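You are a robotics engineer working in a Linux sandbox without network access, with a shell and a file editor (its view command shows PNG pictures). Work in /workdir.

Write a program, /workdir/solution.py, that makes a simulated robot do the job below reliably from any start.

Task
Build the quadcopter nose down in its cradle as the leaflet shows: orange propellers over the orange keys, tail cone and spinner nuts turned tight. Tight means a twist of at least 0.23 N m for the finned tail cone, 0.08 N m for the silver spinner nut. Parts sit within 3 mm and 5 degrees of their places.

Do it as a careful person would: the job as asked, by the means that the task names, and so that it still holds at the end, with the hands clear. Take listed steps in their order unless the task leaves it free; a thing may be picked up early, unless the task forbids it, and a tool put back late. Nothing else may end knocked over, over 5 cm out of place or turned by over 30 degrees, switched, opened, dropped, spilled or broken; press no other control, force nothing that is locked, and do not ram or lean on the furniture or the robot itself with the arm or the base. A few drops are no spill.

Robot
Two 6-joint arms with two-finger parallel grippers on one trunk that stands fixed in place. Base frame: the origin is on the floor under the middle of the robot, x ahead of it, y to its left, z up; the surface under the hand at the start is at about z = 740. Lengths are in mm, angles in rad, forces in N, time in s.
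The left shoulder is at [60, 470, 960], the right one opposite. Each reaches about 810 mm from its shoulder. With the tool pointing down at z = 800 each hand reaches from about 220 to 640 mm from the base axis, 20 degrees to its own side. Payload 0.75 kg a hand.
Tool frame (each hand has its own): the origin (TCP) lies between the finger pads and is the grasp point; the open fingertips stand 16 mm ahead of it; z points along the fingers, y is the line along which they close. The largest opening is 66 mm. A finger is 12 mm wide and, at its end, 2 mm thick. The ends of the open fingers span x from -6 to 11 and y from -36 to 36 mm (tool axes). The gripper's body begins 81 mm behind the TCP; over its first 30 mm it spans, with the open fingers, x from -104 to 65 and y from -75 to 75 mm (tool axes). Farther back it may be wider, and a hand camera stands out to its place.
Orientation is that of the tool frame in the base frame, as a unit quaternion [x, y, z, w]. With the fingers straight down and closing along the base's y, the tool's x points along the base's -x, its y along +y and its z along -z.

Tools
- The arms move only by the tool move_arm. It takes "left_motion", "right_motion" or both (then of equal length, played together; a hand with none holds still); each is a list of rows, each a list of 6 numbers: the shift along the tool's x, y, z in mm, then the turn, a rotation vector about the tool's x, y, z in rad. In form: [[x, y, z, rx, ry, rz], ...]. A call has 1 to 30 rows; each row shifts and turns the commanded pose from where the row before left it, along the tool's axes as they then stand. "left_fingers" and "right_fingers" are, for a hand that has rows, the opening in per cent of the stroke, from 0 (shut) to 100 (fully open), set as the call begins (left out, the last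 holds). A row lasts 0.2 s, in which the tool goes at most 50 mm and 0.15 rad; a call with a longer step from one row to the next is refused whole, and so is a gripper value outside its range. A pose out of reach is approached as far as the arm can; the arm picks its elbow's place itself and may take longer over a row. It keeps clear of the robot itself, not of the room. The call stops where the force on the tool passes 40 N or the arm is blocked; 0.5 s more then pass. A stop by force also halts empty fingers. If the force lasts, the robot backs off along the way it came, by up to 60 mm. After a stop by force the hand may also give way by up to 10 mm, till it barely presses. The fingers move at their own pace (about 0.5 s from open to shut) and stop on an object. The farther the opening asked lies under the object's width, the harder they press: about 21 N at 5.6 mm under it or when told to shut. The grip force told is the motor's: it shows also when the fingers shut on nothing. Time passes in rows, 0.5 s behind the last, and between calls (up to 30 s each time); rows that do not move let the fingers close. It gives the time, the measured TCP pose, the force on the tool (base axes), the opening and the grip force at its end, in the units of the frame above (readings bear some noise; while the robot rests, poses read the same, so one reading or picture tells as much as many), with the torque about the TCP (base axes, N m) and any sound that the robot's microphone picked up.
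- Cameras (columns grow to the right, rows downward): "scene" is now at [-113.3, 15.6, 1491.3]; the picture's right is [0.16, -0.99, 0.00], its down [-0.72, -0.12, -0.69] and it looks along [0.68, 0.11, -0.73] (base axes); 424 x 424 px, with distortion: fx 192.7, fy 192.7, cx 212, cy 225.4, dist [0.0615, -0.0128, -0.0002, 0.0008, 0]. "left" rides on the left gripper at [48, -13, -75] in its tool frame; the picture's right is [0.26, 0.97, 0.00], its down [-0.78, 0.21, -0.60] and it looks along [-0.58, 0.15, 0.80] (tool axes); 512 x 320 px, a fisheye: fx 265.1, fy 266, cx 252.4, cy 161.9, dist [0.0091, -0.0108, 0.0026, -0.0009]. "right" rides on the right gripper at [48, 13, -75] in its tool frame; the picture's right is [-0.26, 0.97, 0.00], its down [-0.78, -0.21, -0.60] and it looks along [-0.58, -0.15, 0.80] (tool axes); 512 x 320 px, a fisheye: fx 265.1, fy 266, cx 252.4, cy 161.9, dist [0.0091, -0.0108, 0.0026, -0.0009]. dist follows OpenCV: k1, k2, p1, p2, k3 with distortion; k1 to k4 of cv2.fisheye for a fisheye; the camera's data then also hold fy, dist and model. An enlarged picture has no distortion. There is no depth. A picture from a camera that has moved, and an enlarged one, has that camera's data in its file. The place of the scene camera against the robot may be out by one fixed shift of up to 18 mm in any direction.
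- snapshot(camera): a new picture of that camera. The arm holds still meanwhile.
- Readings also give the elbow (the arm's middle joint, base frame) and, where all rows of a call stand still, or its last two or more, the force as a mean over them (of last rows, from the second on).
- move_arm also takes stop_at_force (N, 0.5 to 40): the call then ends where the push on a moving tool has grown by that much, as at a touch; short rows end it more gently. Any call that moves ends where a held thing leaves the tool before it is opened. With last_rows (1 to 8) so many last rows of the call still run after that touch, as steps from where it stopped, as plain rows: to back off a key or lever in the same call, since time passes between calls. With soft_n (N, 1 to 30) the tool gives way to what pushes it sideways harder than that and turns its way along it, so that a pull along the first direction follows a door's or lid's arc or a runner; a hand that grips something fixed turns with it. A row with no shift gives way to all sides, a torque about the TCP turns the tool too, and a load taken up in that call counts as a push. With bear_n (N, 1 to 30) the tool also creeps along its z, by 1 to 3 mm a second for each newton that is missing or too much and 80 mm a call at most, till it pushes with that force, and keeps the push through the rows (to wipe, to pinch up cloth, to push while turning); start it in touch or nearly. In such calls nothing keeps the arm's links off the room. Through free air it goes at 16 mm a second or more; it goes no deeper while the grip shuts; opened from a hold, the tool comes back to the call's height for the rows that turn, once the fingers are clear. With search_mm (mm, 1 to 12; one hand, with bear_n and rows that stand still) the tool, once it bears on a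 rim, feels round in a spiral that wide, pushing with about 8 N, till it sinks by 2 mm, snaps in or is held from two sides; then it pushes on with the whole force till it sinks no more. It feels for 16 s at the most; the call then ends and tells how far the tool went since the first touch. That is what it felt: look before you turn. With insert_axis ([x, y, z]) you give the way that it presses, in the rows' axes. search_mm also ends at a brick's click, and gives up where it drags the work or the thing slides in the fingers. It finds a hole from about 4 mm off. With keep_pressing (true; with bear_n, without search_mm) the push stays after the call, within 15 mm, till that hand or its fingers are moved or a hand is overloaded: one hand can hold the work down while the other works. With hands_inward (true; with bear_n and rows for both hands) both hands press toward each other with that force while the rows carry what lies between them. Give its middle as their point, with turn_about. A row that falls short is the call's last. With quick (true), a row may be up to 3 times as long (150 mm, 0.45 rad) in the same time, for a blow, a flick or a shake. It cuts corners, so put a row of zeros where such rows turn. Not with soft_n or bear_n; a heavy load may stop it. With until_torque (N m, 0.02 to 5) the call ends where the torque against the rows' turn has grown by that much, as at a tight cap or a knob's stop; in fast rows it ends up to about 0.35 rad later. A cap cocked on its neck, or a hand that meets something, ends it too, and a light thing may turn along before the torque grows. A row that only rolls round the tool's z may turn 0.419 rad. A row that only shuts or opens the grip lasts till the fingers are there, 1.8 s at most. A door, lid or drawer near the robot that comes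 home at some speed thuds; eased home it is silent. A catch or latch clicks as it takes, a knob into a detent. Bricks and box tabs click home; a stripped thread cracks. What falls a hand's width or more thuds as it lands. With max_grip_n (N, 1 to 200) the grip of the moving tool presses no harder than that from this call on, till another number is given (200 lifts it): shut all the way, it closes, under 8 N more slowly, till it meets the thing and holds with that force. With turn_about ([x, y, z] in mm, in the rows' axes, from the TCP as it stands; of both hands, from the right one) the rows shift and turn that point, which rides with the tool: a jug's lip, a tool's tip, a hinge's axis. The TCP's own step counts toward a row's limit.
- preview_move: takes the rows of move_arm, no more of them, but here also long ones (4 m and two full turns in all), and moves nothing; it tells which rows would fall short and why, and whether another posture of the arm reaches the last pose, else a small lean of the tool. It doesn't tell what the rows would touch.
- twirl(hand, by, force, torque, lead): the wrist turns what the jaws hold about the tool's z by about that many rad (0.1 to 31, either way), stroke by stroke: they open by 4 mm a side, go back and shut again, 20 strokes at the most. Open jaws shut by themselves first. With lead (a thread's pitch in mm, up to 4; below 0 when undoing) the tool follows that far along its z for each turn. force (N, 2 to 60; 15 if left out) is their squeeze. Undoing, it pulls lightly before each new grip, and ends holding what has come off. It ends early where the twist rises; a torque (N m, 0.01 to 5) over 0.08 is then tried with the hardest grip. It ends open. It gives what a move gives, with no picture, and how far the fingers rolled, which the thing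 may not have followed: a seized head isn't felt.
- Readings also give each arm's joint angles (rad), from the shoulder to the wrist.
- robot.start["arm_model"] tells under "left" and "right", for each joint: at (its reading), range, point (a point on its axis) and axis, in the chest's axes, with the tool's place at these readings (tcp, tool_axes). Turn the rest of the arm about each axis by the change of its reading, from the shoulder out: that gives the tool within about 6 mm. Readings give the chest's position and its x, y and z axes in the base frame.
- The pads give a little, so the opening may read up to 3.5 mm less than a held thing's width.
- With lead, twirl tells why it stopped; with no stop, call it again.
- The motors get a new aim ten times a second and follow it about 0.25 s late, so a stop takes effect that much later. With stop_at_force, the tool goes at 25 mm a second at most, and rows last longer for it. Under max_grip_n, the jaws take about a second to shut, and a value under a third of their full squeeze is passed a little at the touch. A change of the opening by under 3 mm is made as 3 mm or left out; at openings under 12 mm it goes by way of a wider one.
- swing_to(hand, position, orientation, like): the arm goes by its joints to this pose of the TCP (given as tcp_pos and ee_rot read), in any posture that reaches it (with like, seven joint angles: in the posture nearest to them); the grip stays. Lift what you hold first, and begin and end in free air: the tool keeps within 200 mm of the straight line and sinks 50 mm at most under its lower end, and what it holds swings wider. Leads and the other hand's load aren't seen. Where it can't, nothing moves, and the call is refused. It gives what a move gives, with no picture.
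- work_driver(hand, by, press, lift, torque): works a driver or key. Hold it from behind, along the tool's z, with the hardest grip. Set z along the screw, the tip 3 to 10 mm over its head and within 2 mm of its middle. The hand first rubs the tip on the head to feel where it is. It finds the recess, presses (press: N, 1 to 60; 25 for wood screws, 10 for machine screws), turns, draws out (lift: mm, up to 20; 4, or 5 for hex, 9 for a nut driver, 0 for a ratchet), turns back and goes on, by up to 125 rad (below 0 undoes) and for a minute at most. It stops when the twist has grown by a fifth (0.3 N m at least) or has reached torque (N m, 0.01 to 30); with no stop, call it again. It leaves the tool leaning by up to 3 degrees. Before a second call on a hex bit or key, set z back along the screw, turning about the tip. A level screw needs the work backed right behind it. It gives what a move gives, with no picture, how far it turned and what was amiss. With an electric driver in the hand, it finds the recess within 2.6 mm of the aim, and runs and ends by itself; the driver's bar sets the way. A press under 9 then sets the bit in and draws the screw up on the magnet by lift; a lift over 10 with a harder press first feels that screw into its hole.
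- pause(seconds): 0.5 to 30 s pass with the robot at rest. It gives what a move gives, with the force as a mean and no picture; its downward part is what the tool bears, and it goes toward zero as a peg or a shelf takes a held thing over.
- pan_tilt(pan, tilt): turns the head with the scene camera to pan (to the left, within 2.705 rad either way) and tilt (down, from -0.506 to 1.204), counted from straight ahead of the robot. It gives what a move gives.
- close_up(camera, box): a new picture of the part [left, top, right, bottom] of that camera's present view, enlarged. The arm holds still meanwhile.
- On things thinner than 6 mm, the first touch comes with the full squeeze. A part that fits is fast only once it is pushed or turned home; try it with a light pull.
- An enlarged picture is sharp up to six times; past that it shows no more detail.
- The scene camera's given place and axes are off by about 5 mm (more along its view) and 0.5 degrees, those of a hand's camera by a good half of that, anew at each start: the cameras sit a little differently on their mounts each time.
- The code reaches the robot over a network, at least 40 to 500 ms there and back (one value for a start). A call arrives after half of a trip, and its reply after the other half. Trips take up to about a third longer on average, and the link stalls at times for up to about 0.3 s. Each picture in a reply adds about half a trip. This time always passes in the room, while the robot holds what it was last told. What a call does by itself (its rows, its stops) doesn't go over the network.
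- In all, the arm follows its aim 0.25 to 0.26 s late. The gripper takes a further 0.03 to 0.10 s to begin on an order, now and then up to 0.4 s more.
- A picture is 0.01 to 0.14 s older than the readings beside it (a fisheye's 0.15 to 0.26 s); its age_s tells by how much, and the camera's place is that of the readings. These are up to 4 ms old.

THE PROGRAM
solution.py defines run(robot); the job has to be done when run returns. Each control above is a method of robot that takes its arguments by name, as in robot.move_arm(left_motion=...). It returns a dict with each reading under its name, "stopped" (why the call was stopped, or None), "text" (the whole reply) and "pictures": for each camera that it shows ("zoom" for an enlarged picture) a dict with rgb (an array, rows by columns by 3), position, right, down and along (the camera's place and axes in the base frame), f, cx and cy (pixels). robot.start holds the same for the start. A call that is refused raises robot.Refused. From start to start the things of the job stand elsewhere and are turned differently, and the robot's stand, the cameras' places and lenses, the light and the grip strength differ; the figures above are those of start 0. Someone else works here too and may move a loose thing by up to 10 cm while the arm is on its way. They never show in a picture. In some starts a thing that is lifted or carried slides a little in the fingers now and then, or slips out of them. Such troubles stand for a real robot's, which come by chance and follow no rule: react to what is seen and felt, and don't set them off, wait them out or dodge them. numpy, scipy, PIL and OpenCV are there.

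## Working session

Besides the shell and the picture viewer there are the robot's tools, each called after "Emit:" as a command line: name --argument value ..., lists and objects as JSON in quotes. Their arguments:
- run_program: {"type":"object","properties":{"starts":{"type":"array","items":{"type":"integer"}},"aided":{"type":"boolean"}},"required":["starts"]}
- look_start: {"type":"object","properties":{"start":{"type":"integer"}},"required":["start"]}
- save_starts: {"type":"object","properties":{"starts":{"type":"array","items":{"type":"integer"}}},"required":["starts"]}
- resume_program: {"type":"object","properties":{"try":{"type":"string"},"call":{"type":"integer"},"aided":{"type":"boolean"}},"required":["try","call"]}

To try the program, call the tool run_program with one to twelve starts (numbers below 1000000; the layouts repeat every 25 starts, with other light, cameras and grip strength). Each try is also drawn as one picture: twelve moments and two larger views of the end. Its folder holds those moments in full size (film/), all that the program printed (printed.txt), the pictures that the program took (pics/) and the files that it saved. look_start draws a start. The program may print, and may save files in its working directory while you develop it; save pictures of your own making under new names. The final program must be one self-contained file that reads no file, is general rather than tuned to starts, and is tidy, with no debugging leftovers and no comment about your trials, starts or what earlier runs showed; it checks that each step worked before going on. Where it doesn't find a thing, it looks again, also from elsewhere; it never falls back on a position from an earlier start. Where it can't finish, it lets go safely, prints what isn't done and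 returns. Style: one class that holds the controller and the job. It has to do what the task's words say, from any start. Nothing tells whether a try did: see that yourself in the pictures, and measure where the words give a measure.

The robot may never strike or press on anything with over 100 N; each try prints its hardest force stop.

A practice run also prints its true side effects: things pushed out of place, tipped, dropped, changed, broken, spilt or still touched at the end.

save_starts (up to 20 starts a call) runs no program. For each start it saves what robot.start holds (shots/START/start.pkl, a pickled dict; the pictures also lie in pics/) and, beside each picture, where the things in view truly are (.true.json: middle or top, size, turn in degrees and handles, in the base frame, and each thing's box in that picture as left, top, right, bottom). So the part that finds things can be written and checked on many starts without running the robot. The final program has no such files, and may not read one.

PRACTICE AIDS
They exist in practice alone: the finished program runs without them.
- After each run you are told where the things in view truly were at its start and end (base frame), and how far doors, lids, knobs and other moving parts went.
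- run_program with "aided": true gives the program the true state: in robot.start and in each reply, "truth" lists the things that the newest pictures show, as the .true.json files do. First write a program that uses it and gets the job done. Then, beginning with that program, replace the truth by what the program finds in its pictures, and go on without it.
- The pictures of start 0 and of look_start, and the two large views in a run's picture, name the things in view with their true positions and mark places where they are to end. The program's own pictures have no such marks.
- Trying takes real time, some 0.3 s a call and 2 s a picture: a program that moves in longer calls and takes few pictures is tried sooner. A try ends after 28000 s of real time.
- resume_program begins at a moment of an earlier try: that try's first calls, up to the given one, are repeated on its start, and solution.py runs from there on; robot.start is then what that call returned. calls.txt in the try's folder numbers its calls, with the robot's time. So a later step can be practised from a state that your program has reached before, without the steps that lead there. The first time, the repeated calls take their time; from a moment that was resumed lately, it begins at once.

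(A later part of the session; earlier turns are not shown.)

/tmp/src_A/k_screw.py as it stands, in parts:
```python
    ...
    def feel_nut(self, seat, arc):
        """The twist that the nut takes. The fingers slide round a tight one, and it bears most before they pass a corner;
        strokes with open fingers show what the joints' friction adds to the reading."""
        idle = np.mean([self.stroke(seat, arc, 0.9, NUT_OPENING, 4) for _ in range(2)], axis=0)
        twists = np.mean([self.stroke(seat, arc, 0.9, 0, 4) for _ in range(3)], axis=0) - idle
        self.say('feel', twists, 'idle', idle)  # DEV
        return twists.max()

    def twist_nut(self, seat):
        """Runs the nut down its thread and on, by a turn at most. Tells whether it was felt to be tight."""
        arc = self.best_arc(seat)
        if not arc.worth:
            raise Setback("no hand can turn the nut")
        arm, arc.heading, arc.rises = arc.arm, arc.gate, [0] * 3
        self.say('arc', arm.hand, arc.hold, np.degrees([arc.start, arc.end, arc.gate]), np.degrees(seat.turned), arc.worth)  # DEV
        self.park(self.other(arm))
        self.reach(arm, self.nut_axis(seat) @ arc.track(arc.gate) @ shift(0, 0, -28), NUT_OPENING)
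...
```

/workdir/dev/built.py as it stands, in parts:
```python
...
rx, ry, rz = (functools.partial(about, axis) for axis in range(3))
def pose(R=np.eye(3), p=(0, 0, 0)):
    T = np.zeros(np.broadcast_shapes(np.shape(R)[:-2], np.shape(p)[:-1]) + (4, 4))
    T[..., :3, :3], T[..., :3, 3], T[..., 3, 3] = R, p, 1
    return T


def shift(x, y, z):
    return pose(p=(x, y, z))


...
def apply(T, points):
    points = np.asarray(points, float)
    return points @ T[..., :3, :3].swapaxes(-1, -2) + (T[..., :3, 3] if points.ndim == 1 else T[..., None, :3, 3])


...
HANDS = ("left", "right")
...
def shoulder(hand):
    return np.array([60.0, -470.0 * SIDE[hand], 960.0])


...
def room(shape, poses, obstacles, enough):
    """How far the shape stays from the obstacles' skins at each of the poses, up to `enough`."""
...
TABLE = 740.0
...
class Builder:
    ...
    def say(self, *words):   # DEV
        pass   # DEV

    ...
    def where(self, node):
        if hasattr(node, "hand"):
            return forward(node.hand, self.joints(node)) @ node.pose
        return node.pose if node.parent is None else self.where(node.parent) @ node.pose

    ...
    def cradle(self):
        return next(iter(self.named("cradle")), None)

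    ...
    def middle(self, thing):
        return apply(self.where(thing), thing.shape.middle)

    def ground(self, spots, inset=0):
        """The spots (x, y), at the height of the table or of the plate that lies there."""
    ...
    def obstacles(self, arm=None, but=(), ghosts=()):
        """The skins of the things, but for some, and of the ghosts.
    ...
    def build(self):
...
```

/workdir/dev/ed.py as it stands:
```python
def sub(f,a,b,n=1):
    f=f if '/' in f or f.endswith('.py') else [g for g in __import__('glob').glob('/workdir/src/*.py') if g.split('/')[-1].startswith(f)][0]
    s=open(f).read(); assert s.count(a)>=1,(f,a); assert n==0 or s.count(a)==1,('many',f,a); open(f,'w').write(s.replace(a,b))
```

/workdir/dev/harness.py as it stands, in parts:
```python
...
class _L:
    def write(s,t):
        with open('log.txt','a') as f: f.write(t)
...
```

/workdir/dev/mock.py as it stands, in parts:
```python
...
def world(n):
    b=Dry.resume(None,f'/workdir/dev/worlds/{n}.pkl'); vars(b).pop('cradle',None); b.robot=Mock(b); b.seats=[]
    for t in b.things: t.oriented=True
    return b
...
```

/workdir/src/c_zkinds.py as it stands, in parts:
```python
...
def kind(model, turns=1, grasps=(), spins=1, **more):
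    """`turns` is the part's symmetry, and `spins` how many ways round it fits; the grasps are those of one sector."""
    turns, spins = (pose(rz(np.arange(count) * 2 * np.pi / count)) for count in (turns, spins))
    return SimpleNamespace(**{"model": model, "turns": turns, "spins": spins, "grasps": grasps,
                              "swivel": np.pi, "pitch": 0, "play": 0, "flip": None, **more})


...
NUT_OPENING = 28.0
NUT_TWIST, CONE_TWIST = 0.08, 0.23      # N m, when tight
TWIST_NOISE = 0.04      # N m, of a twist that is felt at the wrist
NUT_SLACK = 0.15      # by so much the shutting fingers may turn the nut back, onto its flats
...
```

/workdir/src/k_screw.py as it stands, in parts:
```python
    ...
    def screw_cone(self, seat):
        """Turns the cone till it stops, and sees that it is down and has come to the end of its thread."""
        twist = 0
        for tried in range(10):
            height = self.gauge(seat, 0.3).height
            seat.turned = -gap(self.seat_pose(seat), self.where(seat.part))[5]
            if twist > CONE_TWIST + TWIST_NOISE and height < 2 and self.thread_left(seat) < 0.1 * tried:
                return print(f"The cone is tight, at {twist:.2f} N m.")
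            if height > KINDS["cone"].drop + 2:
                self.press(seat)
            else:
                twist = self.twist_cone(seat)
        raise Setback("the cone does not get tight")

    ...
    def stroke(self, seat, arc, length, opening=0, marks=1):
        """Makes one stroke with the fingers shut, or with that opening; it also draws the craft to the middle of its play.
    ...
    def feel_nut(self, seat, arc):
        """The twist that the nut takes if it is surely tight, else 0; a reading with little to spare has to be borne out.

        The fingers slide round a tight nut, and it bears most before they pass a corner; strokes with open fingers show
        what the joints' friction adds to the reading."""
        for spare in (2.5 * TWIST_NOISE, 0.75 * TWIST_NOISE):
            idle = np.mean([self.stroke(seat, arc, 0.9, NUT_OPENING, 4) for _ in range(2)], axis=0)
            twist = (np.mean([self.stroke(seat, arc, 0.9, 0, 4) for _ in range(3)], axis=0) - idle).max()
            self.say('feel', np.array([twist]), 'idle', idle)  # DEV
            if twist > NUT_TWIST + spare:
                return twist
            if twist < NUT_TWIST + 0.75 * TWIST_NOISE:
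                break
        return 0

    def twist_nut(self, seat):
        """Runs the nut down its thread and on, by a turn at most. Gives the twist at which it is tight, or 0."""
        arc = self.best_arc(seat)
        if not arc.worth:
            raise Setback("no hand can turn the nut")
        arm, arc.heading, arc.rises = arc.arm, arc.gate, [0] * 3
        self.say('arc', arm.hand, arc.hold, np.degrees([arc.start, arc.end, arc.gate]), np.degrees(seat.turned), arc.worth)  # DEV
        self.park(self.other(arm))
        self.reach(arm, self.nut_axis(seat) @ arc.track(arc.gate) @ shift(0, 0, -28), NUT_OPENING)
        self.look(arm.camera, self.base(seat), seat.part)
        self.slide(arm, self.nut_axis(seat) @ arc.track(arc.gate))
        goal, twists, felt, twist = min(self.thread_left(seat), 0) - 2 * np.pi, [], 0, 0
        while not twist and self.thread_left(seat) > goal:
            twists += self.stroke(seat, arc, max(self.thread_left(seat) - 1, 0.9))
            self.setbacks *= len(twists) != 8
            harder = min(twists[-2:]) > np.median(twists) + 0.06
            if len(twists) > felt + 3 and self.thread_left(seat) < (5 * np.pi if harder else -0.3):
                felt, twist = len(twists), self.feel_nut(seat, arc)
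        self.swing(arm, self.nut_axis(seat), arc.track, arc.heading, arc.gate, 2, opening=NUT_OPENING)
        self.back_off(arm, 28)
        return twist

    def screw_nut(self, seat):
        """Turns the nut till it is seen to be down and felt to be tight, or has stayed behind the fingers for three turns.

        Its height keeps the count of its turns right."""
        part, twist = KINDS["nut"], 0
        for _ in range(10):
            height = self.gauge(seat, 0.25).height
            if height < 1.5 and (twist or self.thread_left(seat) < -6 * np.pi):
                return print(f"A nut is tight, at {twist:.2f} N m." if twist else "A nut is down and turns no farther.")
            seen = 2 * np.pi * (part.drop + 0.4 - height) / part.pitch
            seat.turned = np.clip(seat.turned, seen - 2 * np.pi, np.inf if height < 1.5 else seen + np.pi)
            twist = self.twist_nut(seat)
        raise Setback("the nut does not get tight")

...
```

```bash
cd /workdir/dev; export OPENBLAS_NUM_THREADS=1; cat > /tmp/e.py <<'E'
from ed import sub
sub('c_z','TWIST_NOISE = 0.04','TWIST_NOISE = 0.03')
t=open('/workdir/src/k_screw.py').read()
a=t.index('        """The twist that the nut takes if it is surely'); b=t.index('    def twist_nut')
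t=t[:a]+'''        """The twist that the nut takes. The fingers slide round a tight one, and it bears most before they pass a corner;
        strokes with open fingers show what the joints' friction adds to the reading."""
        idle = np.mean([self.stroke(seat, arc, 0.9, NUT_OPENING, 4) for _ in range(2)], axis=0)
        twists = np.mean([self.stroke(seat, arc, 0.9, 0, 4) for _ in range(3)], axis=0) - idle
        self.say('feel', twists, 'idle', idle)  # DEV
        return twists.max()

    def tightness(self, seat, arc):
        """The twist that the nut takes if it is surely tight, else 0. A reading with little to spare has to be borne out."""
        twist = self.feel_nut(seat, arc)
        if TWIST_NOISE < twist - NUT_TWIST < 3 * TWIST_NOISE:
            twist = self.feel_nut(seat, arc)
        return twist if twist - NUT_TWIST > TWIST_NOISE else 0

'''+t[b:]
open('/workdir/src/k_screw.py','w').write(t)
sub('k_','felt, twist = len(twists), self.feel_nut(seat, arc)','felt, twist = len(twists), self.tightness(seat, arc)')
sub('k_','''                return print(f"The cone is tight, at {twist:.2f} N m.")
''','''                print(f"The cone is tight, at {twist:.2f} N m.")
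                return
''')
sub('k_','''                return print(f"A nut is tight, at {twist:.2f} N m." if twist else "A nut is down and turns no farther.")
''','''                print(f"A nut is tight, at {twist:.2f} N m." if twist else "A nut is down and turns no farther.")
                return
''')
E
PYTHONPATH=. python3 /tmp/e.py; grep -n "tz" mock.py | cut -c1-260; sed -n 44,62p mock.py | cut -c1-240
```

```text
7:        s.b=b; s.t=getattr(b,'now',0); s.cmd={}; s.q={}; s.open={}; s.force={}; s.width={}; s.tz=0
16:            T=forward(h,s.q[h]); r.update({h+'_tcp_pos':T[:3,3].tolist(),h+'_ee_rot':Rotation.from_matrix(T[:3,:3]).as_quat().tolist(),h+'_grip_width':s.open[h],h+'_gripper_force':s.force[h],h+'_ft_force':[0,0,0],h+'_wrist_torque':[0,0,s.tz]})
64:            s.robot.width[arm.hand]=14.1+(1.1*(1-abs(ph)/(np.pi/8)) if tight else s.rng.uniform(0,1.1)); s.robot.tz=.2 if tight else .05
65:        else: s.robot.tz=.05
                    seat=[x for x in s.seats if x.part is thing][0]; turned=-gap(s.seat_pose(seat),s.where(thing))[5]; over=wrap(s.thread_left(SimpleNamespace(kind='cone',turned=turned)))
                    if over<0: thing.pose=thing.pose@pose(rz(-over)); T=s.relation(camera,thing)[0]
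                s.absorb(camera,thing,T,np.linalg.inv(spread((.15,.15,.6),.3))); thing.oriented=True
                fit=SimpleNamespace(quality=.9,count=200,surprise=1)
            found.append(fit)
        return found[0]
    def grip(s,arm,thing,turn,number):
        f=s.set_fingers
        def sf(a,o,**k):
            if o==0: s.robot.width[a.hand]=grasps_of(thing.kind).widths[number]-1
            return f(a,o,**k)
        s.set_fingers=sf
        try: super().grip(arm,thing,turn,number)
        finally: del s.set_fingers
    def swing(s,arm,T,track,start,end,wait=0,drift=0*Z,**o):
        if o.get('opening')==0:
            seat=s.next_seat(); d=s.__dict__.setdefault('nuts',{}); a=d.get(seat.number,seat.turned); total=2*np.pi*6
            by=np.angle(complex(*track(start)[:2,1])/complex(*track(end)[:2,1]))-.04
            hand=np.angle(complex(*(T@track(end))[:2,1])); d[seat.number]=min(a+by,total); tight=a+by>total
```

```bash
cd /workdir/dev; sed -n 18,43p mock.py | cut -c1-220; sed -n 63,100p mock.py | cut -c1-260; free -m; ls worlds
```

```text
    def swing_to(s,hand,position,orientation,like):
        s.cmd[hand]=pose(Rotation.from_quat(orientation).as_matrix(),position); s.go(hand); s.t+=1.5; return s.reply()
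    def move_arm(s,**k):
        import json; json.dumps(k)
        for h in HANDS:
            if h+'_motion' not in k: continue
            rows=np.array(k[h+'_motion'],float); assert 1<=len(rows)<=30
            assert np.linalg.norm(rows[:,:3],axis=1).max()<=50 and np.linalg.norm(rows[:,3:],axis=1).max()<=.15,rows
            if h+'_fingers' in k:
                o=k[h+'_fingers']*STROKE/100; assert 0<=k[h+'_fingers']<=100
                s.open[h]=max(o,s.width[h]); s.force[h]=21*(o<s.width[h]+.1)
                if o>s.width[h]+1: s.width[h]=0
            for r in rows: s.cmd[h]=s.cmd[h]@step(r); s.go(h)
            s.t+=.2*len(rows)+.9
        return s.reply()
class Dry(Dev):
    verbose=0; limit=1e9; in_row=5; most=14
    def checkpoint(s,n): pass
    def look(s,camera,*things,slack=None,least=0.45):
        found=[]
        for thing in things:
            p=apply(s.where(thing),landmarks(thing.shape)); fit=None
            if s.visible(camera,p,[thing]).sum()>=12:
                s.robot.t+=.5
                T=s.relation(camera,thing)[0]
                if thing.kind=='cone' and thing.fitted:
            ph=(d[seat.number]+hand)%(np.pi/4)-np.pi/8
            s.robot.width[arm.hand]=14.1+(1.1*(1-abs(ph)/(np.pi/8)) if tight else s.rng.uniform(0,1.1)); s.robot.tz=.2 if tight else .05
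        else: s.robot.tz=.05
        return super().swing(arm,T,track,start,end,wait,drift,**o)
    def scan_table(s): pass
    def take_stock(s):
        for t in s.things: t.sure=True
def world(n):
    b=Dry.resume(None,f'/workdir/dev/worlds/{n}.pkl'); vars(b).pop('cradle',None); b.robot=Mock(b); b.seats=[]
    for t in b.things: t.oriented=True
    return b
if __name__=='__main__':
    for a in sys.argv[1:]:
        t0=time.process_time()
        if a.isdigit():
            b=world(a); b.build()
        else:
            b=Dry.resume(None,a); b.robot=Mock(b); b.ntr=0
            while b.next_seat(): b.attempt(b.advance)
            b.leave()
        print('END',a,b.robot.t,time.process_time()-t0)
               total        used        free      shared  buff/cache   available
Mem:            3984         414        3241          13         625        3570
Swap:              0           0           0
0.pkl
1.pkl
10.pkl
11.pkl
13.pkl
14.pkl
16.pkl
17.pkl
19.pkl
2.pkl
20.pkl
21.pkl
22.pkl
23.pkl
3.pkl
4.pkl
5.pkl
6.pkl
7.pkl
8.pkl
9.pkl
```

```bash
cd /workdir/dev; export OPENBLAS_NUM_THREADS=1; sed -i "s/^        else: s.robot.tz=.05$/        else: s.robot.tz=1.5 if s.next_seat().kind=='cone' else .05/" mock.py
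cat > scatter.py <<'E'
from mock import *
NS=[int(f[:-4]) for f in os.listdir('/workdir/dev/worlds')]
LOOSEK=('wing','pack','controller','cone','nut')
def pool():
    P={}
    for n in sorted(NS):
        b=world(n); c=b.cradle.pose[:3,3]*(1,1,0)
        for t in b.things:
            if t.kind in LOOSEK:
                T=b.where(t); k=apply(T,t.shape.corners); g=b.ground(k)[:,2]
                if np.ptp(g)==0 and (k[:,2]-g).min()<2.5: P.setdefault(t.kind,[]).append(pose(p=-c-(g[0]-TABLE)*Z)@T)
    return P
def scattered(seed):
    rng=np.random.default_rng(seed); P=pool(); b=world(sorted(NS)[seed%len(NS)]); c=b.cradle.pose[:3,3]*(1,1,0)
    loose=[t for t in b.things if t.kind in LOOSEK]
    for t in loose: b.things.remove(t)
    for t in loose:
        for _ in range(500):
            T=pose(p=c)@P[t.kind][rng.integers(len(P[t.kind]))]; m=apply(T,t.shape.middle)*(1,1,0)
            T=pose(rz(rng.uniform(0,7)),m+rng.normal(size=3)*(25,25,0))@pose(p=-m)@T
            k=apply(T,t.shape.corners); g=b.ground(k)[:,2]; m=k.mean(0)
            if np.ptp(g)>0 or k[:,0].min()<235 or min(np.linalg.norm((m-shoulder(h))[:2]) for h in HANDS)>680: continue
            T=shift(0,0,g[0]-(k[:,2]).min())@T
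            if room(t.shape,(shift(0,0,9)@T)[None],b.obstacles(),9)[0]>=8.5: break
        t.pose=T; b.things.append(t)
    return b
if __name__=='__main__':
    for a in sys.argv[1:]:
        t0=time.process_time(); b=scattered(int(a))
        print('WORLD',a,b.cradle.pose[:2,3],[(t.kind[:4],*b.middle(t).round().astype(int).tolist()) for t in b.things if t.kind in LOOSEK])
        try: b.build()
        except Stop: print('STOPPED')
        print('END',a,b.robot.t,time.process_time()-t0)
E
mkdir -p /tmp/sc; (timeout 500 python3 scatter.py 0 > /tmp/sc/0.txt 2>&1 &) ; timeout 400 /usr/bin/time -v python3 mock.py 3 2>&1 | grep "tight\|feel\|built\|SETBACK\|END\|Error\|Maximum res" ; sleep 20; grep "WORLD\|tight\|built\|SETBACK\|END\|Error" /tmp/sc/0.txt | cut -c1-400
```

```text
WORLD 0 [445.14 144.95] [('pack', 324, -100, 777), ('cont', 424, -303, 753), ('cone', 540, 16, 775), ('wing', 530, 269, 774), ('wing', 318, 302, 774), ('wing', 341, 194, 774), ('wing', 654, 414, 774), ('nut', 482, 59, 749), ('nut', 417, 54, 750), ('nut', 314, 108, 748), ('nut', 286, -222, 754)]
```

```bash
cd /workdir/dev; export OPENBLAS_NUM_THREADS=1; timeout 400 python3 mock.py 3 2>&1 | grep "tight\|feel\|built\|SETBACK\|END\|Error"; grep "WORLD\|tight\|built\|SETBACK\|END\|Error" /tmp/sc/0.txt | cut -c1-200
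```

```text
The cone is tight, at 1.50 N m.
[1636s cpu58 c522] feel [0.1  0.1  0.15 0.15] idle [0.05 0.05 0.05 0.05]
[1683s cpu58 c547] feel [0.15 0.15 0.15 0.15] idle [0.05 0.05 0.05 0.05]
A nut is tight, at 0.15 N m.
[1944s cpu62 c623] feel [0.15 0.15 0.15 0.15] idle [0.05 0.05 0.05 0.05]
[1999s cpu62 c648] feel [0.15 0.15 0.15 0.15] idle [0.05 0.05 0.05 0.05]
A nut is tight, at 0.15 N m.
[2255s cpu65 c720] feel [0.15 0.15 0.15 0.15] idle [0.05 0.05 0.05 0.05]
[2310s cpu65 c745] feel [0.15 0.15 0.15 0.15] idle [0.05 0.05 0.05 0.05]
A nut is tight, at 0.15 N m.
[2580s cpu70 c822] feel [0.15 0.15 0.15 0.15] idle [0.05 0.05 0.05 0.05]
[2635s cpu70 c847] feel [0.15 0.15 0.15 0.15] idle [0.05 0.05 0.05 0.05]
A nut is tight, at 0.15 N m.
The quadcopter is built.
END 3 2669.9 70.681507758
WORLD 0 [445.14 144.95] [('pack', 324, -100, 777), ('cont', 424, -303, 753), ('cone', 540, 16, 775), ('wing', 530, 269, 774), ('wing', 318, 302, 774), ('wing', 341, 194, 774), ('wing', 654, 414, 774),
The cone is tight, at 1.50 N m.
A nut is tight, at 0.15 N m.
A nut is tight, at 0.15 N m.
A nut is tight, at 0.15 N m.
A nut is tight, at 0.15 N m.
The quadcopter is built.
END 0 2695.6 70.579082524
```

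Emit:
run_program --starts '[218,246,238,206,214,215,216,219,220,223]'

```text
start 218: the program ran to its end; ended at 4619 s after 3356 calls; force stops 0; side effects: none; picture: runs/059_start218/film.png
truly, at the start (base frame, mm): keyed fuselage middle [610.0, -175.0, 832.0], turned -90.0 degrees; green slim pack middle [352.0, 13.0, 770.0], turned 118.0 degrees; round controller middle [410.0, -65.0, 753.0], turned -128.0 degrees; motor wing middle [468.0, 234.0, 777.0], turned -87.0 degrees; orange propeller middle [480.0, -175.0, 761.0], turned -70.0 degrees; motor wing middle [399.0, 91.0, 775.0], turned -17.0 degrees; white propeller middle [480.0, -282.0, 761.0], turned -70.0 degrees; motor wing middle [360.0, 351.0, 757.0], turned 17.0 degrees; orange propeller middle [530.0, -175.0, 761.0], turned -70.0 degrees; motor wing middle [608.0, 297.0, 785.0], turned -128.0 degrees; white propeller middle [530.0, -282.0, 761.0], turned -70.0 degrees; finned tail cone middle [498.0, -452.0, 775.0], turned 6.0 degrees; silver spinner nut middle [309.0, 89.0, 749.0], turned -155.0 degrees; silver spinner nut middle [577.0, -328.0, 755.0], turned 5.0 degrees; silver spinner nut middle [411.0, -285.0, 755.0], turned 122.0 degrees; silver spinner nut middle [356.0, -274.0, 749.0], turned 121.0 degrees
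truly, at the end (base frame, mm): keyed fuselage middle [540.0, 50.0, 838.0], turned -90.0 degrees; green slim pack middle [541.0, 50.0, 884.0], turned 91.0 degrees; round controller middle [541.0, 50.0, 929.0], turned -90.0 degrees; motor wing middle [541.0, -20.0, 914.0], turned -90.0 degrees; orange propeller middle [539.0, 156.0, 944.0], turned -91.0 degrees; motor wing middle [610.0, 50.0, 914.0], turned 0.0 degrees; white propeller middle [435.0, 49.0, 944.0], turned 84.0 degrees; motor wing middle [471.0, 49.0, 914.0], turned -180.0 degrees; orange propeller middle [541.0, -56.0, 944.0], turned -115.0 degrees; motor wing middle [540.0, 119.0, 914.0], turned 90.0 degrees; white propeller middle [646.0, 50.0, 944.0], turned -75.0 degrees; finned tail cone middle [540.0, 50.0, 959.0], turned -150.0 degrees; silver spinner nut middle [540.0, 156.0, 957.0], turned -90.0 degrees; silver spinner nut middle [646.0, 51.0, 957.0], turned 37.0 degrees; silver spinner nut middle [541.0, -56.0, 957.0], turned -107.0 degrees; silver spinner nut middle [435.0, 49.0, 957.0], turned 34.0 degrees
Setback: the fuselage has slipped out.
Setback: the left arm does not reach.
Setback: the left arm does not reach.
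Setback: the left arm does not reach.
Setback: the cone has moved.
The cone is tight, at 0.60 N m.
Setback: the right arm was stopped: stopped in row 4 (right hand): the arm was blocked; the commanded pose is now the measured one.
Setback: the right arm was stopped: stopped in row 4 (right hand): the arm was blocked; the commanded pose is now the measured one.
Setback: the orange propeller jams.
Setback: the orange propeller is not where it was.
Setback: the left hand is kept from the nut.
Setback: the left hand is kept from the nut.
A nut is down and turns no farther.
A nut is tight, at 0.18 N m.
A nut is tight, at 0.20 N m.
A nut is tight, at 0.21 N m.
The quadcopter is built.

start 246: the program ran to its end; ended at 4990 s after 3601 calls; force stops 0; side effects: none; picture: runs/059_start246/film.png
truly, at the start (base frame, mm): keyed fuselage middle [616.0, -189.0, 832.0], turned -89.0 degrees; green slim pack middle [401.0, -197.0, 776.0], turned -35.0 degrees; round controller middle [576.0, -85.0, 753.0], turned 68.0 degrees; motor wing middle [456.0, 401.0, 757.0], turned -93.0 degrees; orange propeller middle [486.0, -191.0, 761.0], turned -69.0 degrees; motor wing middle [644.0, 187.0, 775.0], turned -102.0 degrees; white propeller middle [487.0, -298.0, 761.0], turned -69.0 degrees; motor wing middle [614.0, 453.0, 778.0], turned -133.0 degrees; orange propeller middle [536.0, -190.0, 761.0], turned -69.0 degrees; motor wing middle [505.0, 195.0, 775.0], turned 123.0 degrees; white propeller middle [537.0, -297.0, 761.0], turned -69.0 degrees; finned tail cone middle [681.0, -350.0, 779.0], turned -124.0 degrees; silver spinner nut middle [365.0, -419.0, 749.0], turned 48.0 degrees; silver spinner nut middle [478.0, -429.0, 749.0], turned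 135.0 degrees; silver spinner nut middle [423.0, -97.0, 749.0], turned -41.0 degrees
truly, at the end (base frame, mm): keyed fuselage middle [540.0, 50.0, 838.0], turned -91.0 degrees; green slim pack middle [540.0, 49.0, 885.0], turned -1.0 degrees; motor wing middle [470.0, 50.0, 914.0], turned 179.0 degrees; orange propeller middle [538.0, -57.0, 943.0], turned 177.0 degrees; motor wing middle [538.0, -21.0, 914.0], turned -91.0 degrees; white propeller middle [434.0, 50.0, 944.0], turned 56.0 degrees; motor wing middle [609.0, 48.0, 915.0], turned -1.0 degrees; orange propeller middle [541.0, 154.0, 946.0], turned -29.0 degrees; motor wing middle [541.0, 118.0, 915.0], turned 89.0 degrees; white propeller middle [645.0, 47.0, 945.0], turned -49.0 degrees; finned tail cone middle [539.0, 48.0, 959.0], turned -136.0 degrees; silver spinner nut middle [538.0, -57.0, 956.0], turned -103.0 degrees; silver spinner nut middle [645.0, 47.0, 958.0], turned 168.0 degrees; silver spinner nut middle [541.0, 154.0, 958.0], turned -21.0 degrees; silver spinner nut middle [434.0, 50.0, 956.0], turned 94.0 degrees
Setback: the wing is not in its seat.
Setback: the fingers do not come round the wing.
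Setback: the fingers do not come round the wing.
The cone is tight, at 1.95 N m.
Setback: the right arm was stopped: stopped in row 5 (right hand): the held thing left the tool; the commanded pose is now the measured one.
Setback: the left arm does not reach.
Setback: the left arm was stopped: stopped in row 7 (left hand): the held thing left the tool; the commanded pose is now the measured one.
Setback: the left arm was stopped: stopped in row 6 (left hand): the held thing left the tool; the commanded pose is now the measured one.
Setback: the left arm was stopped: stopped in row 9 (left hand): the held thing left the tool; the commanded pose is now the measured one.
Setback: the fingers missed the nut.
Setback: the left arm was stopped: stopped in row 9 (left hand): the held thing left the tool; the commanded pose is now the measured one.
A nut is down and turns no farther.
A nut is tight, at 0.23 N m.
Setback: the right arm does not reach.
A nut is tight, at 0.24 N m.
A nut is tight, at 0.19 N m.
The quadcopter is built.

start 238: the program ran to its end; ended at 1716 s after 1346 calls; force stops 0; side effects: none; picture: runs/059_start238/film.png
truly, at the start (base frame, mm): keyed fuselage middle [610.0, -175.0, 832.0], turned -90.0 degrees; green slim pack middle [612.0, -352.0, 776.0], turned 105.0 degrees; round controller middle [467.0, -72.0, 753.0], turned -67.0 degrees; motor wing middle [409.0, 372.0, 759.0], turned -15.0 degrees; orange propeller middle [480.0, -175.0, 761.0], turned -70.0 degrees; motor wing middle [363.0, 93.0, 775.0], turned 99.0 degrees; white propeller middle [480.0, -282.0, 761.0], turned -70.0 degrees; motor wing middle [625.0, 366.0, 766.0], turned -171.0 degrees; orange propeller middle [530.0, -175.0, 761.0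], turned -70.0 degrees; motor wing middle [446.0, 201.0, 775.0], turned -178.0 degrees; white propeller middle [530.0, -282.0, 761.0], turned -70.0 degrees; finned tail cone middle [635.0, -20.0, 775.0], turned 26.0 degrees; silver spinner nut middle [449.0, -432.0, 749.0], turned -37.0 degrees; silver spinner nut middle [319.0, -331.0, 749.0], turned 86.0 degrees; silver spinner nut middle [312.0, -156.0, 749.0], turned -173.0 degrees; craft parts holder middle [510.0, -250.0, 752.0], turned -90.0 degrees
truly, at the end (base frame, mm): keyed fuselage middle [540.0, 50.0, 838.0], turned -91.0 degrees; motor wing middle [542.0, 119.0, 914.0], turned 89.0 degrees; orange propeller middle [337.0, -170.0, 746.0], turned -70.0 degrees; motor wing middle [538.0, -20.0, 914.0], turned -91.0 degrees; white propeller middle [646.0, 47.0, 944.0], turned 118.0 degrees; motor wing middle [471.0, 51.0, 914.0], turned 179.0 degrees; orange propeller middle [537.0, -56.0, 944.0], turned -134.0 degrees; motor wing middle [610.0, 48.0, 914.0], turned -1.0 degrees; white propeller middle [532.0, -281.0, 761.0], turned -70.0 degrees; finned tail cone middle [540.0, 50.0, 959.0], turned -61.0 degrees; silver spinner nut middle [449.0, -432.0, 749.0], turned -37.0 degrees; silver spinner nut middle [319.0, -331.0, 749.0], turned 86.0 degrees; silver spinner nut middle [312.0, -156.0, 749.0], turned -173.0 degrees; craft parts holder middle [513.0, -248.0, 752.0], turned -91.0 degrees
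Setback: the wing is not where it was.
The cone is tight, at 0.68 N m.
Setback: the right arm was stopped: stopped in row 16 (right hand): the held thing left the tool; the commanded pose is now the measured one.
Setback: the orange propeller is not where it was.
Setback: no orange propeller is found.
Setback: the orange propeller is not where it was.
Setback: the orange propeller is not where it was.
Setback: no hand gets at the orange propeller.
)
    ~~~~~~~~~~~~^^^^^^^^^^^^^^
  File "/workdir/dev/built.py", line 2829, in attempt
    self.troubled(error)  # DEV
    ~~~~~~~~~~~~~^^^^^^^
  File "/workdir/dev/harness.py", line 79, in troubled
    if s.ntr>getattr(s,'most',25) or s.setbacks>=getattr(s,'in_row',9): raise Stop('stop')
                                                                        ^^^^^^^^^^^^^^^^^^
harness.Stop: stop

start 206: the program ran to its end; ended at 3009 s after 2017 calls; force stops 0; side effects: none; picture: runs/059_start206/film.png
truly, at the start (base frame, mm): keyed fuselage middle [610.0, -75.0, 832.0], turned -90.0 degrees; green slim pack middle [382.0, 135.0, 770.0], turned 96.0 degrees; round controller middle [504.0, -328.0, 753.0], turned -84.0 degrees; motor wing middle [388.0, 350.0, 758.0], turned -20.0 degrees; orange propeller middle [480.0, -75.0, 761.0], turned -70.0 degrees; motor wing middle [509.0, 326.0, 763.0], turned 144.0 degrees; white propeller middle [480.0, -182.0, 761.0], turned -70.0 degrees; motor wing middle [365.0, 206.0, 775.0], turned 172.0 degrees; orange propeller middle [530.0, -75.0, 761.0], turned -70.0 degrees; motor wing middle [507.0, 523.0, 752.0], turned -157.0 degrees; white propeller middle [530.0, -182.0, 761.0], turned -70.0 degrees; finned tail cone middle [654.0, -239.0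, 781.0], turned 16.0 degrees; silver spinner nut middle [471.0, -268.0, 755.0], turned -33.0 degrees; silver spinner nut middle [429.0, 12.0, 749.0], turned 81.0 degrees; craft parts holder middle [510.0, -150.0, 752.0], turned -90.0 degrees; wing holder middle [482.0, 351.0, 755.0], turned -92.0 degrees
truly, at the end (base frame, mm): keyed fuselage middle [540.0, 150.0, 838.0], turned -91.0 degrees; green slim pack middle [540.0, 149.0, 884.0], turned -1.0 degrees; round controller middle [540.0, 150.0, 929.0], turned -91.0 degrees; motor wing middle [470.0, 151.0, 914.0], turned 179.0 degrees; orange propeller middle [538.0, 45.0, 944.0], turned -131.0 degrees; motor wing middle [539.0, 81.0, 914.0], turned -91.0 degrees; white propeller middle [435.0, 151.0, 944.0], turned -114.0 degrees; motor wing middle [609.0, 149.0, 915.0], turned -1.0 degrees; orange propeller middle [541.0, 256.0, 944.0], turned -76.0 degrees; motor wing middle [541.0, 220.0, 915.0], turned 89.0 degrees; white propeller middle [645.0, 148.0, 945.0], turned -44.0 degrees; finned tail cone middle [540.0, 150.0, 959.0], turned 164.0 degrees; silver spinner nut middle [541.0, 256.0, 957.0], turned 82.0 degrees; silver spinner nut middle [645.0, 148.0, 957.0], turned 90.0 degrees; silver spinner nut middle [434.0, 152.0, 956.0], turned 25.0 degrees; silver spinner nut middle [539.0, 44.0, 957.0], turned 95.0 degrees
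Setback: the cone has moved.
The cone is tight, at 1.83 N m.
Setback: the left arm does not reach.
A nut is tight, at 0.15 N m.
A nut is tight, at 0.23 N m.
A nut is tight, at 0.20 N m.
A nut is tight, at 0.22 N m.
The quadcopter is built.

start 214: the program ran to its end; ended at 3067 s after 2030 calls; force stops 0; side effects: none; picture: runs/059_start214/film.png
truly, at the start (base frame, mm): keyed fuselage middle [595.0, -185.0, 832.0], turned -86.0 degrees; green slim pack middle [301.0, -209.0, 755.0], turned 166.0 degrees; round controller middle [290.0, -391.0, 753.0], turned 170.0 degrees; motor wing middle [307.0, 223.0, 777.0], turned -52.0 degrees; orange propeller middle [465.0, -194.0, 761.0], turned -66.0 degrees; motor wing middle [437.0, 269.0, 763.0], turned -24.0 degrees; white propeller middle [473.0, -300.0, 761.0], turned -66.0 degrees; motor wing middle [485.0, 132.0, 775.0], turned 80.0 degrees; orange propeller middle [515.0, -190.0, 761.0], turned -66.0 degrees; motor wing middle [582.0, 72.0, 752.0], turned -70.0 degrees; white propeller middle [522.0, -297.0, 761.0], turned -66.0 degrees; finned tail cone middle [621.0, -362.0, 781.0], turned -104.0 degrees; silver spinner nut middle [387.0, 44.0, 749.0], turned -48.0 degrees; silver spinner nut middle [611.0, -35.0, 749.0], turned -66.0 degrees; silver spinner nut middle [306.0, -8.0, 749.0], turned 86.0 degrees; silver spinner nut middle [388.0, -107.0, 749.0], turned -38.0 degrees
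truly, at the end (base frame, mm): keyed fuselage middle [490.0, 0.0, 838.0], turned -91.0 degrees; green slim pack middle [490.0, -1.0, 884.0], turned -91.0 degrees; motor wing middle [420.0, 1.0, 914.0], turned 179.0 degrees; orange propeller middle [489.0, -105.0, 944.0], turned -137.0 degrees; motor wing middle [489.0, -70.0, 914.0], turned -91.0 degrees; white propeller middle [385.0, 1.0, 944.0], turned -137.0 degrees; motor wing middle [559.0, -1.0, 914.0], turned -1.0 degrees; orange propeller middle [491.0, 106.0, 944.0], turned -148.0 degrees; motor wing middle [491.0, 69.0, 914.0], turned 89.0 degrees; white propeller middle [595.0, -2.0, 944.0], turned -72.0 degrees; finned tail cone middle [490.0, 0.0, 959.0], turned -166.0 degrees; silver spinner nut middle [491.0, 106.0, 957.0], turned 54.0 degrees; silver spinner nut middle [488.0, -106.0, 957.0], turned -70.0 degrees; silver spinner nut middle [596.0, -2.0, 957.0], turned 37.0 degrees; silver spinner nut middle [384.0, 1.0, 957.0], turned 17.0 degrees; wing holder middle [420.0, 317.0, 755.0], turned -91.0 degrees
Setback: the wing is not where it was.
The cone is tight, at 0.79 N m.
A nut is tight, at 0.13 N m.
Setback: the right arm was stopped: stopped in row 6 (right hand): the held thing left the tool; the commanded pose is now the measured one.
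A nut is tight, at 0.19 N m.
A nut is tight, at 0.22 N m.
A nut is tight, at 0.20 N m.
The quadcopter is built.

start 215: the program ran to its end; ended at 1643 s after 1231 calls; force stops 0; side effects: tq wing0 on the floor; picture: runs/059_start215/film.png
truly, at the start (base frame, mm): keyed fuselage middle [510.0, -207.0, 832.0], turned -84.0 degrees; green slim pack middle [411.0, -64.0, 770.0], turned 6.0 degrees; round controller middle [569.0, -360.0, 759.0], turned -4.0 degrees; motor wing middle [473.0, 329.0, 758.0], turned -107.0 degrees; orange propeller middle [381.0, -220.0, 761.0], turned -64.0 degrees; motor wing middle [384.0, 372.0, 777.0], turned 131.0 degrees; white propeller middle [392.0, -326.0, 761.0], turned -64.0 degrees; motor wing middle [685.0, 284.0, 775.0], turned 106.0 degrees; orange propeller middle [430.0, -215.0, 761.0], turned -64.0 degrees; motor wing middle [614.0, 159.0, 775.0], turned 70.0 degrees; white propeller middle [441.0, -321.0, 761.0], turned -64.0 degrees; finned tail cone middle [608.0, -78.0, 775.0], turned 56.0 degrees; silver spinner nut middle [258.0, -98.0, 749.0], turned -81.0 degrees; silver spinner nut middle [300.0, 37.0, 749.0], turned -136.0 degrees; silver spinner nut middle [519.0, -125.0, 749.0], turned -52.0 degrees; silver spinner nut middle [280.0, -327.0, 755.0], turned -98.0 degrees
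truly, at the end (base frame, mm): keyed fuselage middle [490.0, 50.0, 838.0], turned -90.0 degrees; green slim pack middle [411.0, -64.0, 770.0], turned 6.0 degrees; round controller middle [569.0, -360.0, 759.0], turned -4.0 degrees; motor wing middle [-99.0, 275.0, 12.0], turned 0.0 degrees; orange propeller middle [381.0, -220.0, 761.0], turned -64.0 degrees; motor wing middle [561.0, 49.0, 913.0], turned 0.0 degrees; white propeller middle [392.0, -326.0, 761.0], turned -64.0 degrees; motor wing middle [492.0, -20.0, 914.0], turned -90.0 degrees; orange propeller middle [430.0, -215.0, 761.0], turned -64.0 degrees; motor wing middle [492.0, 119.0, 915.0], turned 90.0 degrees; white propeller middle [441.0, -321.0, 761.0], turned -64.0 degrees; finned tail cone middle [608.0, -78.0, 775.0], turned 56.0 degrees; silver spinner nut middle [258.0, -98.0, 749.0], turned -81.0 degrees; silver spinner nut middle [300.0, 37.0, 749.0], turned -136.0 degrees; silver spinner nut middle [519.0, -125.0, 749.0], turned -52.0 degrees; silver spinner nut middle [280.0, -327.0, 755.0], turned -98.0 degrees
Setback: the fingers do not come round the wing.
Setback: the fingers do not come round the wing.
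Setback: the fingers do not come round the wing.
Setback: the fingers do not come round the wing.
Setback: the fingers do not come round the wing.
Setback: the fingers do not come round the wing.
Setback: the fingers missed the wing.
Setback: no wing is found.
Setback: no wing is found.
Setback: no wing is found.
Setback: no wing is found.
Setback: no wing is found.
Setback: no wing is found.
)
    ~~~~~~~~~~~~^^^^^^^^^^^^^^
  File "/workdir/dev/built.py", line 2829, in attempt
    self.troubled(error)  # DEV
    ~~~~~~~~~~~~~^^^^^^^
  File "/workdir/dev/harness.py", line 79, in troubled
    if s.ntr>getattr(s,'most',25) or s.setbacks>=getattr(s,'in_row',9): raise Stop('stop')
                                                                        ^^^^^^^^^^^^^^^^^^
harness.Stop: stop

start 216: the program ran to its end; ended at 2908 s after 1611 calls; force stops 0; side effects: none; picture: runs/059_start216/film.png
truly, at the start (base frame, mm): keyed fuselage middle [530.0, -112.0, 832.0], turned -94.0 degrees; green slim pack middle [296.0, -333.0, 770.0], turned -101.0 degrees; round controller middle [368.0, -294.0, 759.0], turned 165.0 degrees; motor wing middle [359.0, 163.0, 775.0], turned 158.0 degrees; orange propeller middle [400.0, -103.0, 761.0], turned -74.0 degrees; motor wing middle [372.0, 462.0, 755.0], turned -118.0 degrees; white propeller middle [393.0, -210.0, 761.0], turned -74.0 degrees; motor wing middle [490.0, 217.0, 753.0], turned -141.0 degrees; orange propeller middle [450.0, -106.0, 761.0], turned -74.0 degrees; motor wing middle [602.0, 433.0, 775.0], turned -31.0 degrees; white propeller middle [443.0, -213.0, 761.0], turned -74.0 degrees; finned tail cone middle [559.0, -301.0, 779.0], turned 142.0 degrees; silver spinner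 nut middle [367.0, 97.0, 749.0], turned 115.0 degrees; silver spinner nut middle [300.0, -74.0, 755.0], turned -74.0 degrees; silver spinner nut middle [270.0, -375.0, 749.0], turned 172.0 degrees; craft parts holder middle [425.0, -180.0, 752.0], turned -94.0 degrees
truly, at the end (base frame, mm): keyed fuselage middle [490.0, 50.0, 838.0], turned -91.0 degrees; motor wing middle [559.0, 48.0, 915.0], turned -1.0 degrees; orange propeller middle [488.0, -56.0, 944.0], turned -151.0 degrees; motor wing middle [420.0, 50.0, 914.0], turned 179.0 degrees; white propeller middle [384.0, 51.0, 943.0], turned -132.0 degrees; motor wing middle [491.0, 119.0, 915.0], turned 89.0 degrees; orange propeller middle [491.0, 155.0, 945.0], turned 150.0 degrees; motor wing middle [489.0, -20.0, 914.0], turned -91.0 degrees; white propeller middle [595.0, 47.0, 945.0], turned -102.0 degrees; finned tail cone middle [489.0, 49.0, 959.0], turned 149.0 degrees; silver spinner nut middle [491.0, 155.0, 957.0], turned 172.0 degrees; silver spinner nut middle [595.0, 48.0, 958.0], turned -21.0 degrees; silver spinner nut middle [383.0, 51.0, 956.0], turned 19.0 degrees; silver spinner nut middle [488.0, -56.0, 956.0], turned -41.0 degrees; wing holder middle [449.0, 343.0, 755.0], turned -93.0 degrees
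The cone is tight, at 1.93 N m.
A nut is tight, at 0.29 N m.
A nut is tight, at 0.23 N m.
A nut is tight, at 0.27 N m.
A nut is tight, at 0.25 N m.
The quadcopter is built.

start 219: the program ran to its end; ended at 2882 s after 1614 calls; force stops 0; side effects: none; picture: runs/059_start219/film.png
truly, at the start (base frame, mm): keyed fuselage middle [521.0, -145.0, 832.0], turned -89.0 degrees; green slim pack middle [273.0, -30.0, 770.0], turned -165.0 degrees; round controller middle [350.0, -14.0, 753.0], turned 146.0 degrees; motor wing middle [577.0, 505.0, 775.0], turned -2.0 degrees; orange propeller middle [391.0, -148.0, 761.0], turned -69.0 degrees; motor wing middle [381.0, 175.0, 775.0], turned 33.0 degrees; white propeller middle [393.0, -255.0, 761.0], turned -69.0 degrees; motor wing middle [327.0, 304.0, 775.0], turned 109.0 degrees; orange propeller middle [441.0, -147.0, 761.0], turned -69.0 degrees; motor wing middle [577.0, 304.0, 780.0], turned -90.0 degrees; white propeller middle [443.0, -254.0, 761.0], turned -69.0 degrees; finned tail cone middle [574.0, -352.0, 778.0], turned 11.0 degrees; silver spinner nut middle [560.0, -21.0, 749.0], turned 63.0 degrees; silver spinner nut middle [295.0, -210.0, 755.0], turned 48.0 degrees; silver spinner nut middle [453.0, -382.0, 749.0], turned 87.0 degrees; craft parts holder middle [423.0, -222.0, 752.0], turned -89.0 degrees
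truly, at the end (base frame, mm): keyed fuselage middle [490.0, 100.0, 838.0], turned -91.0 degrees; green slim pack middle [490.0, 100.0, 884.0], turned -91.0 degrees; round controller middle [490.0, 100.0, 929.0], turned 179.0 degrees; motor wing middle [489.0, 31.0, 914.0], turned -91.0 degrees; orange propeller middle [488.0, -5.0, 944.0], turned 40.0 degrees; motor wing middle [559.0, 99.0, 915.0], turned -1.0 degrees; white propeller middle [385.0, 101.0, 944.0], turned -108.0 degrees; motor wing middle [491.0, 170.0, 915.0], turned 89.0 degrees; orange propeller middle [492.0, 205.0, 944.0], turned 13.0 degrees; motor wing middle [420.0, 101.0, 914.0], turned 179.0 degrees; white propeller middle [596.0, 99.0, 945.0], turned -129.0 degrees; finned tail cone middle [490.0, 100.0, 959.0], turned 59.0 degrees; silver spinner nut middle [384.0, 101.0, 956.0], turned 74.0 degrees; silver spinner nut middle [596.0, 98.0, 957.0], turned 101.0 degrees; silver spinner nut middle [492.0, 206.0, 957.0], turned 12.0 degrees; silver spinner nut middle [488.0, -6.0, 957.0], turned -97.0 degrees
The cone is tight, at 1.25 N m.
A nut is tight, at 0.20 N m.
A nut is tight, at 0.19 N m.
Setback: the nut is not where it was.
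A nut is tight, at 0.23 N m.
A nut is tight, at 0.19 N m.
The quadcopter is built.

start 220: the program ran to its end; ended at 646 s after 524 calls; force stops 0; side effects: tq battery is still touched; picture: runs/059_start220/film.png
truly, at the start (base frame, mm): keyed fuselage middle [560.0, -125.0, 832.0], turned -90.0 degrees; green slim pack middle [500.0, -20.0, 770.0], turned -55.0 degrees; round controller middle [315.0, -389.0, 753.0], turned 23.0 degrees; motor wing middle [317.0, 252.0, 775.0], turned -162.0 degrees; orange propeller middle [430.0, -125.0, 761.0], turned -70.0 degrees; motor wing middle [406.0, 176.0, 778.0], turned 162.0 degrees; white propeller middle [430.0, -232.0, 761.0], turned -70.0 degrees; motor wing middle [639.0, 334.0, 775.0], turned -97.0 degrees; orange propeller middle [480.0, -125.0, 761.0], turned -70.0 degrees; motor wing middle [602.0, 189.0, 775.0], turned -7.0 degrees; white propeller middle [480.0, -232.0, 761.0], turned -70.0 degrees; finned tail cone middle [439.0, -432.0, 775.0], turned 116.0 degrees; silver spinner nut middle [316.0, -5.0, 749.0], turned -107.0 degrees; silver spinner nut middle [401.0, 18.0, 749.0], turned -20.0 degrees; silver spinner nut middle [546.0, -269.0, 755.0], turned 97.0 degrees; craft parts holder middle [460.0, -200.0, 752.0], turned -90.0 degrees
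truly, at the end (base frame, mm): keyed fuselage middle [490.0, 100.0, 838.0], turned -91.0 degrees; green slim pack middle [497.0, -22.0, 820.0], turned -55.0 degrees; round controller middle [315.0, -389.0, 753.0], turned 23.0 degrees; motor wing middle [492.0, 170.0, 914.0], turned 89.0 degrees; orange propeller middle [430.0, -125.0, 761.0], turned -70.0 degrees; motor wing middle [491.0, 30.0, 915.0], turned -91.0 degrees; white propeller middle [430.0, -232.0, 761.0], turned -70.0 degrees; motor wing middle [422.0, 101.0, 916.0], turned 179.0 degrees; orange propeller middle [480.0, -125.0, 761.0], turned -70.0 degrees; motor wing middle [561.0, 99.0, 913.0], turned -1.0 degrees; white propeller middle [480.0, -232.0, 761.0], turned -70.0 degrees; finned tail cone middle [439.0, -432.0, 775.0], turned 116.0 degrees; silver spinner nut middle [316.0, -5.0, 749.0], turned -107.0 degrees; silver spinner nut middle [401.0, 18.0, 749.0], turned -20.0 degrees; silver spinner nut middle [546.0, -269.0, 755.0], turned 97.0 degrees; silver spinner nut middle [651.0, -174.0, 749.0], turned -139.0 degrees
Setback: the right arm finds no way.
Setback: the right arm finds no way.
Setback: the right arm finds no way.
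Setback: the right arm finds no way.
Setback: the right arm finds no way.
Setback: the right arm finds no way.
)
    ~~~~~~~~~~~~^^^^^^^^^^^^^^
  File "/workdir/dev/built.py", line 2829, in attempt
    self.troubled(error)  # DEV
    ~~~~~~~~~~~~~^^^^^^^
  File "/workdir/dev/harness.py", line 79, in troubled
    if s.ntr>getattr(s,'most',25) or s.setbacks>=getattr(s,'in_row',9): raise Stop('stop')
                                                                        ^^^^^^^^^^^^^^^^^^
harness.Stop: stop

start 223: the program ran to its end; ended at 2992 s after 2006 calls; force stops 0; side effects: none; picture: runs/059_start223/film.png
truly, at the start (base frame, mm): keyed fuselage middle [540.0, -173.0, 832.0], turned -95.0 degrees; green slim pack middle [604.0, -16.0, 770.0], turned 122.0 degrees; round controller middle [378.0, -363.0, 758.0], turned -127.0 degrees; motor wing middle [332.0, 373.0, 784.0], turned 59.0 degrees; orange propeller middle [411.0, -163.0, 761.0], turned -75.0 degrees; motor wing middle [373.0, 489.0, 778.0], turned -54.0 degrees; white propeller middle [402.0, -270.0, 761.0], turned -75.0 degrees; motor wing middle [598.0, 178.0, 775.0], turned -77.0 degrees; orange propeller middle [460.0, -167.0, 761.0], turned -75.0 degrees; motor wing middle [686.0, 363.0, 775.0], turned -169.0 degrees; white propeller middle [452.0, -274.0, 761.0], turned -75.0 degrees; finned tail cone middle [686.0, -213.0, 775.0], turned -9.0 degrees; silver spinner nut middle [416.0, -44.0, 749.0], turned -88.0 degrees; silver spinner nut middle [362.0, -6.0, 749.0], turned 38.0 degrees; silver spinner nut middle [457.0, -3.0, 749.0], turned 100.0 degrees; silver spinner nut middle [363.0, 47.0, 749.0], turned 147.0 degrees
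truly, at the end (base frame, mm): keyed fuselage middle [490.0, 100.0, 838.0], turned 89.0 degrees; round controller middle [489.0, 100.0, 929.0], turned 179.0 degrees; motor wing middle [488.0, 30.0, 914.0], turned -91.0 degrees; orange propeller middle [490.0, 205.0, 945.0], turned 16.0 degrees; motor wing middle [559.0, 99.0, 915.0], turned -1.0 degrees; white propeller middle [594.0, 98.0, 946.0], turned 105.0 degrees; motor wing middle [490.0, 169.0, 915.0], turned 89.0 degrees; orange propeller middle [487.0, -6.0, 944.0], turned -149.0 degrees; motor wing middle [420.0, 100.0, 914.0], turned 179.0 degrees; white propeller middle [383.0, 101.0, 943.0], turned 46.0 degrees; finned tail cone middle [489.0, 99.0, 959.0], turned -30.0 degrees; silver spinner nut middle [595.0, 98.0, 958.0], turned -82.0 degrees; silver spinner nut middle [383.0, 101.0, 956.0], turned 47.0 degrees; silver spinner nut middle [490.0, 205.0, 957.0], turned 176.0 degrees; silver spinner nut middle [487.0, -7.0, 956.0], turned 113.0 degrees; wing holder middle [441.0, 387.0, 755.0], turned -97.0 degrees
Setback: the left arm was stopped: stopped in row 5 (left hand): the held thing left the tool; the commanded pose is now the measured one.
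Setback: the left arm was stopped: stopped in row 5 (left hand): the held thing left the tool; the commanded pose is now the measured one.
The cone is tight, at 1.60 N m.
A nut is tight, at 0.24 N m.
A nut is tight, at 0.27 N m.
A nut is tight, at 0.26 N m.
A nut is tight, at 0.24 N m.
The quadcopter is built.
```

```bash
pkill -f bg.sh; pkill -f scatter.py; cd /workdir; cp /tmp/final_A.py solution.py
for f in /tmp/sc/[0-9]*.txt; do echo $(basename $f .txt) $(grep -c SETBACK $f) $(grep -o "is built\|STOPPED\|Not done" $f); done | tr '\n' ';'; echo; grep -h SETBACK /tmp/sc/*.txt | sed -E 's/.*RuntimeError\((.*)\).*/\1/' | sort | uniq -c | sort -rn; grep -v " fit \|TEXT" runs/059_start220/log.txt | tail -42 | head -22 | cut -c1-230
```

```text
0 0 is built;
  File "/workdir/dev/built.py", line 2826, in attempt
    return task()
  File "/workdir/dev/built.py", line 2839, in advance
    self.install(seat)
    ~~~~~~~~~~~~^^^^^^
  File "/workdir/dev/harness.py", line 81, in install
    super().install(seat); s.checkpoint(f's{sum(x.done for x in s.seats)}')
    ~~~~~~~~~~~~~~~^^^^^^
  File "/workdir/dev/built.py", line 2759, in install
    self.fit(thing, seat)
    ~~~~~~~~^^^^^^^^^^^^^
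  File "/workdir/dev/built.py", line 2384, in fit
    self.line_up(arm, seat)
    ~~~~~~~~~~~~^^^^^^^^^^^
  File "/workdir/dev/built.py", line 2292, in line_up
    self.reach(arm, self.tool_for(arm, seat, part.stroke + part.hover))
    ~~~~~~~~~~^^^^^^^^^^^^^^^^^^^^^^^^^^^^^^^^^^^^^^^^^^^^^^^^^^^^^^^^^
  File "/workdir/dev/built.py", line 2034, in reach
    raise Setback(f"the {arm.hand} arm finds no way")
RuntimeError: the right arm finds no way

During handling of the above exception, another exception occurred:
```

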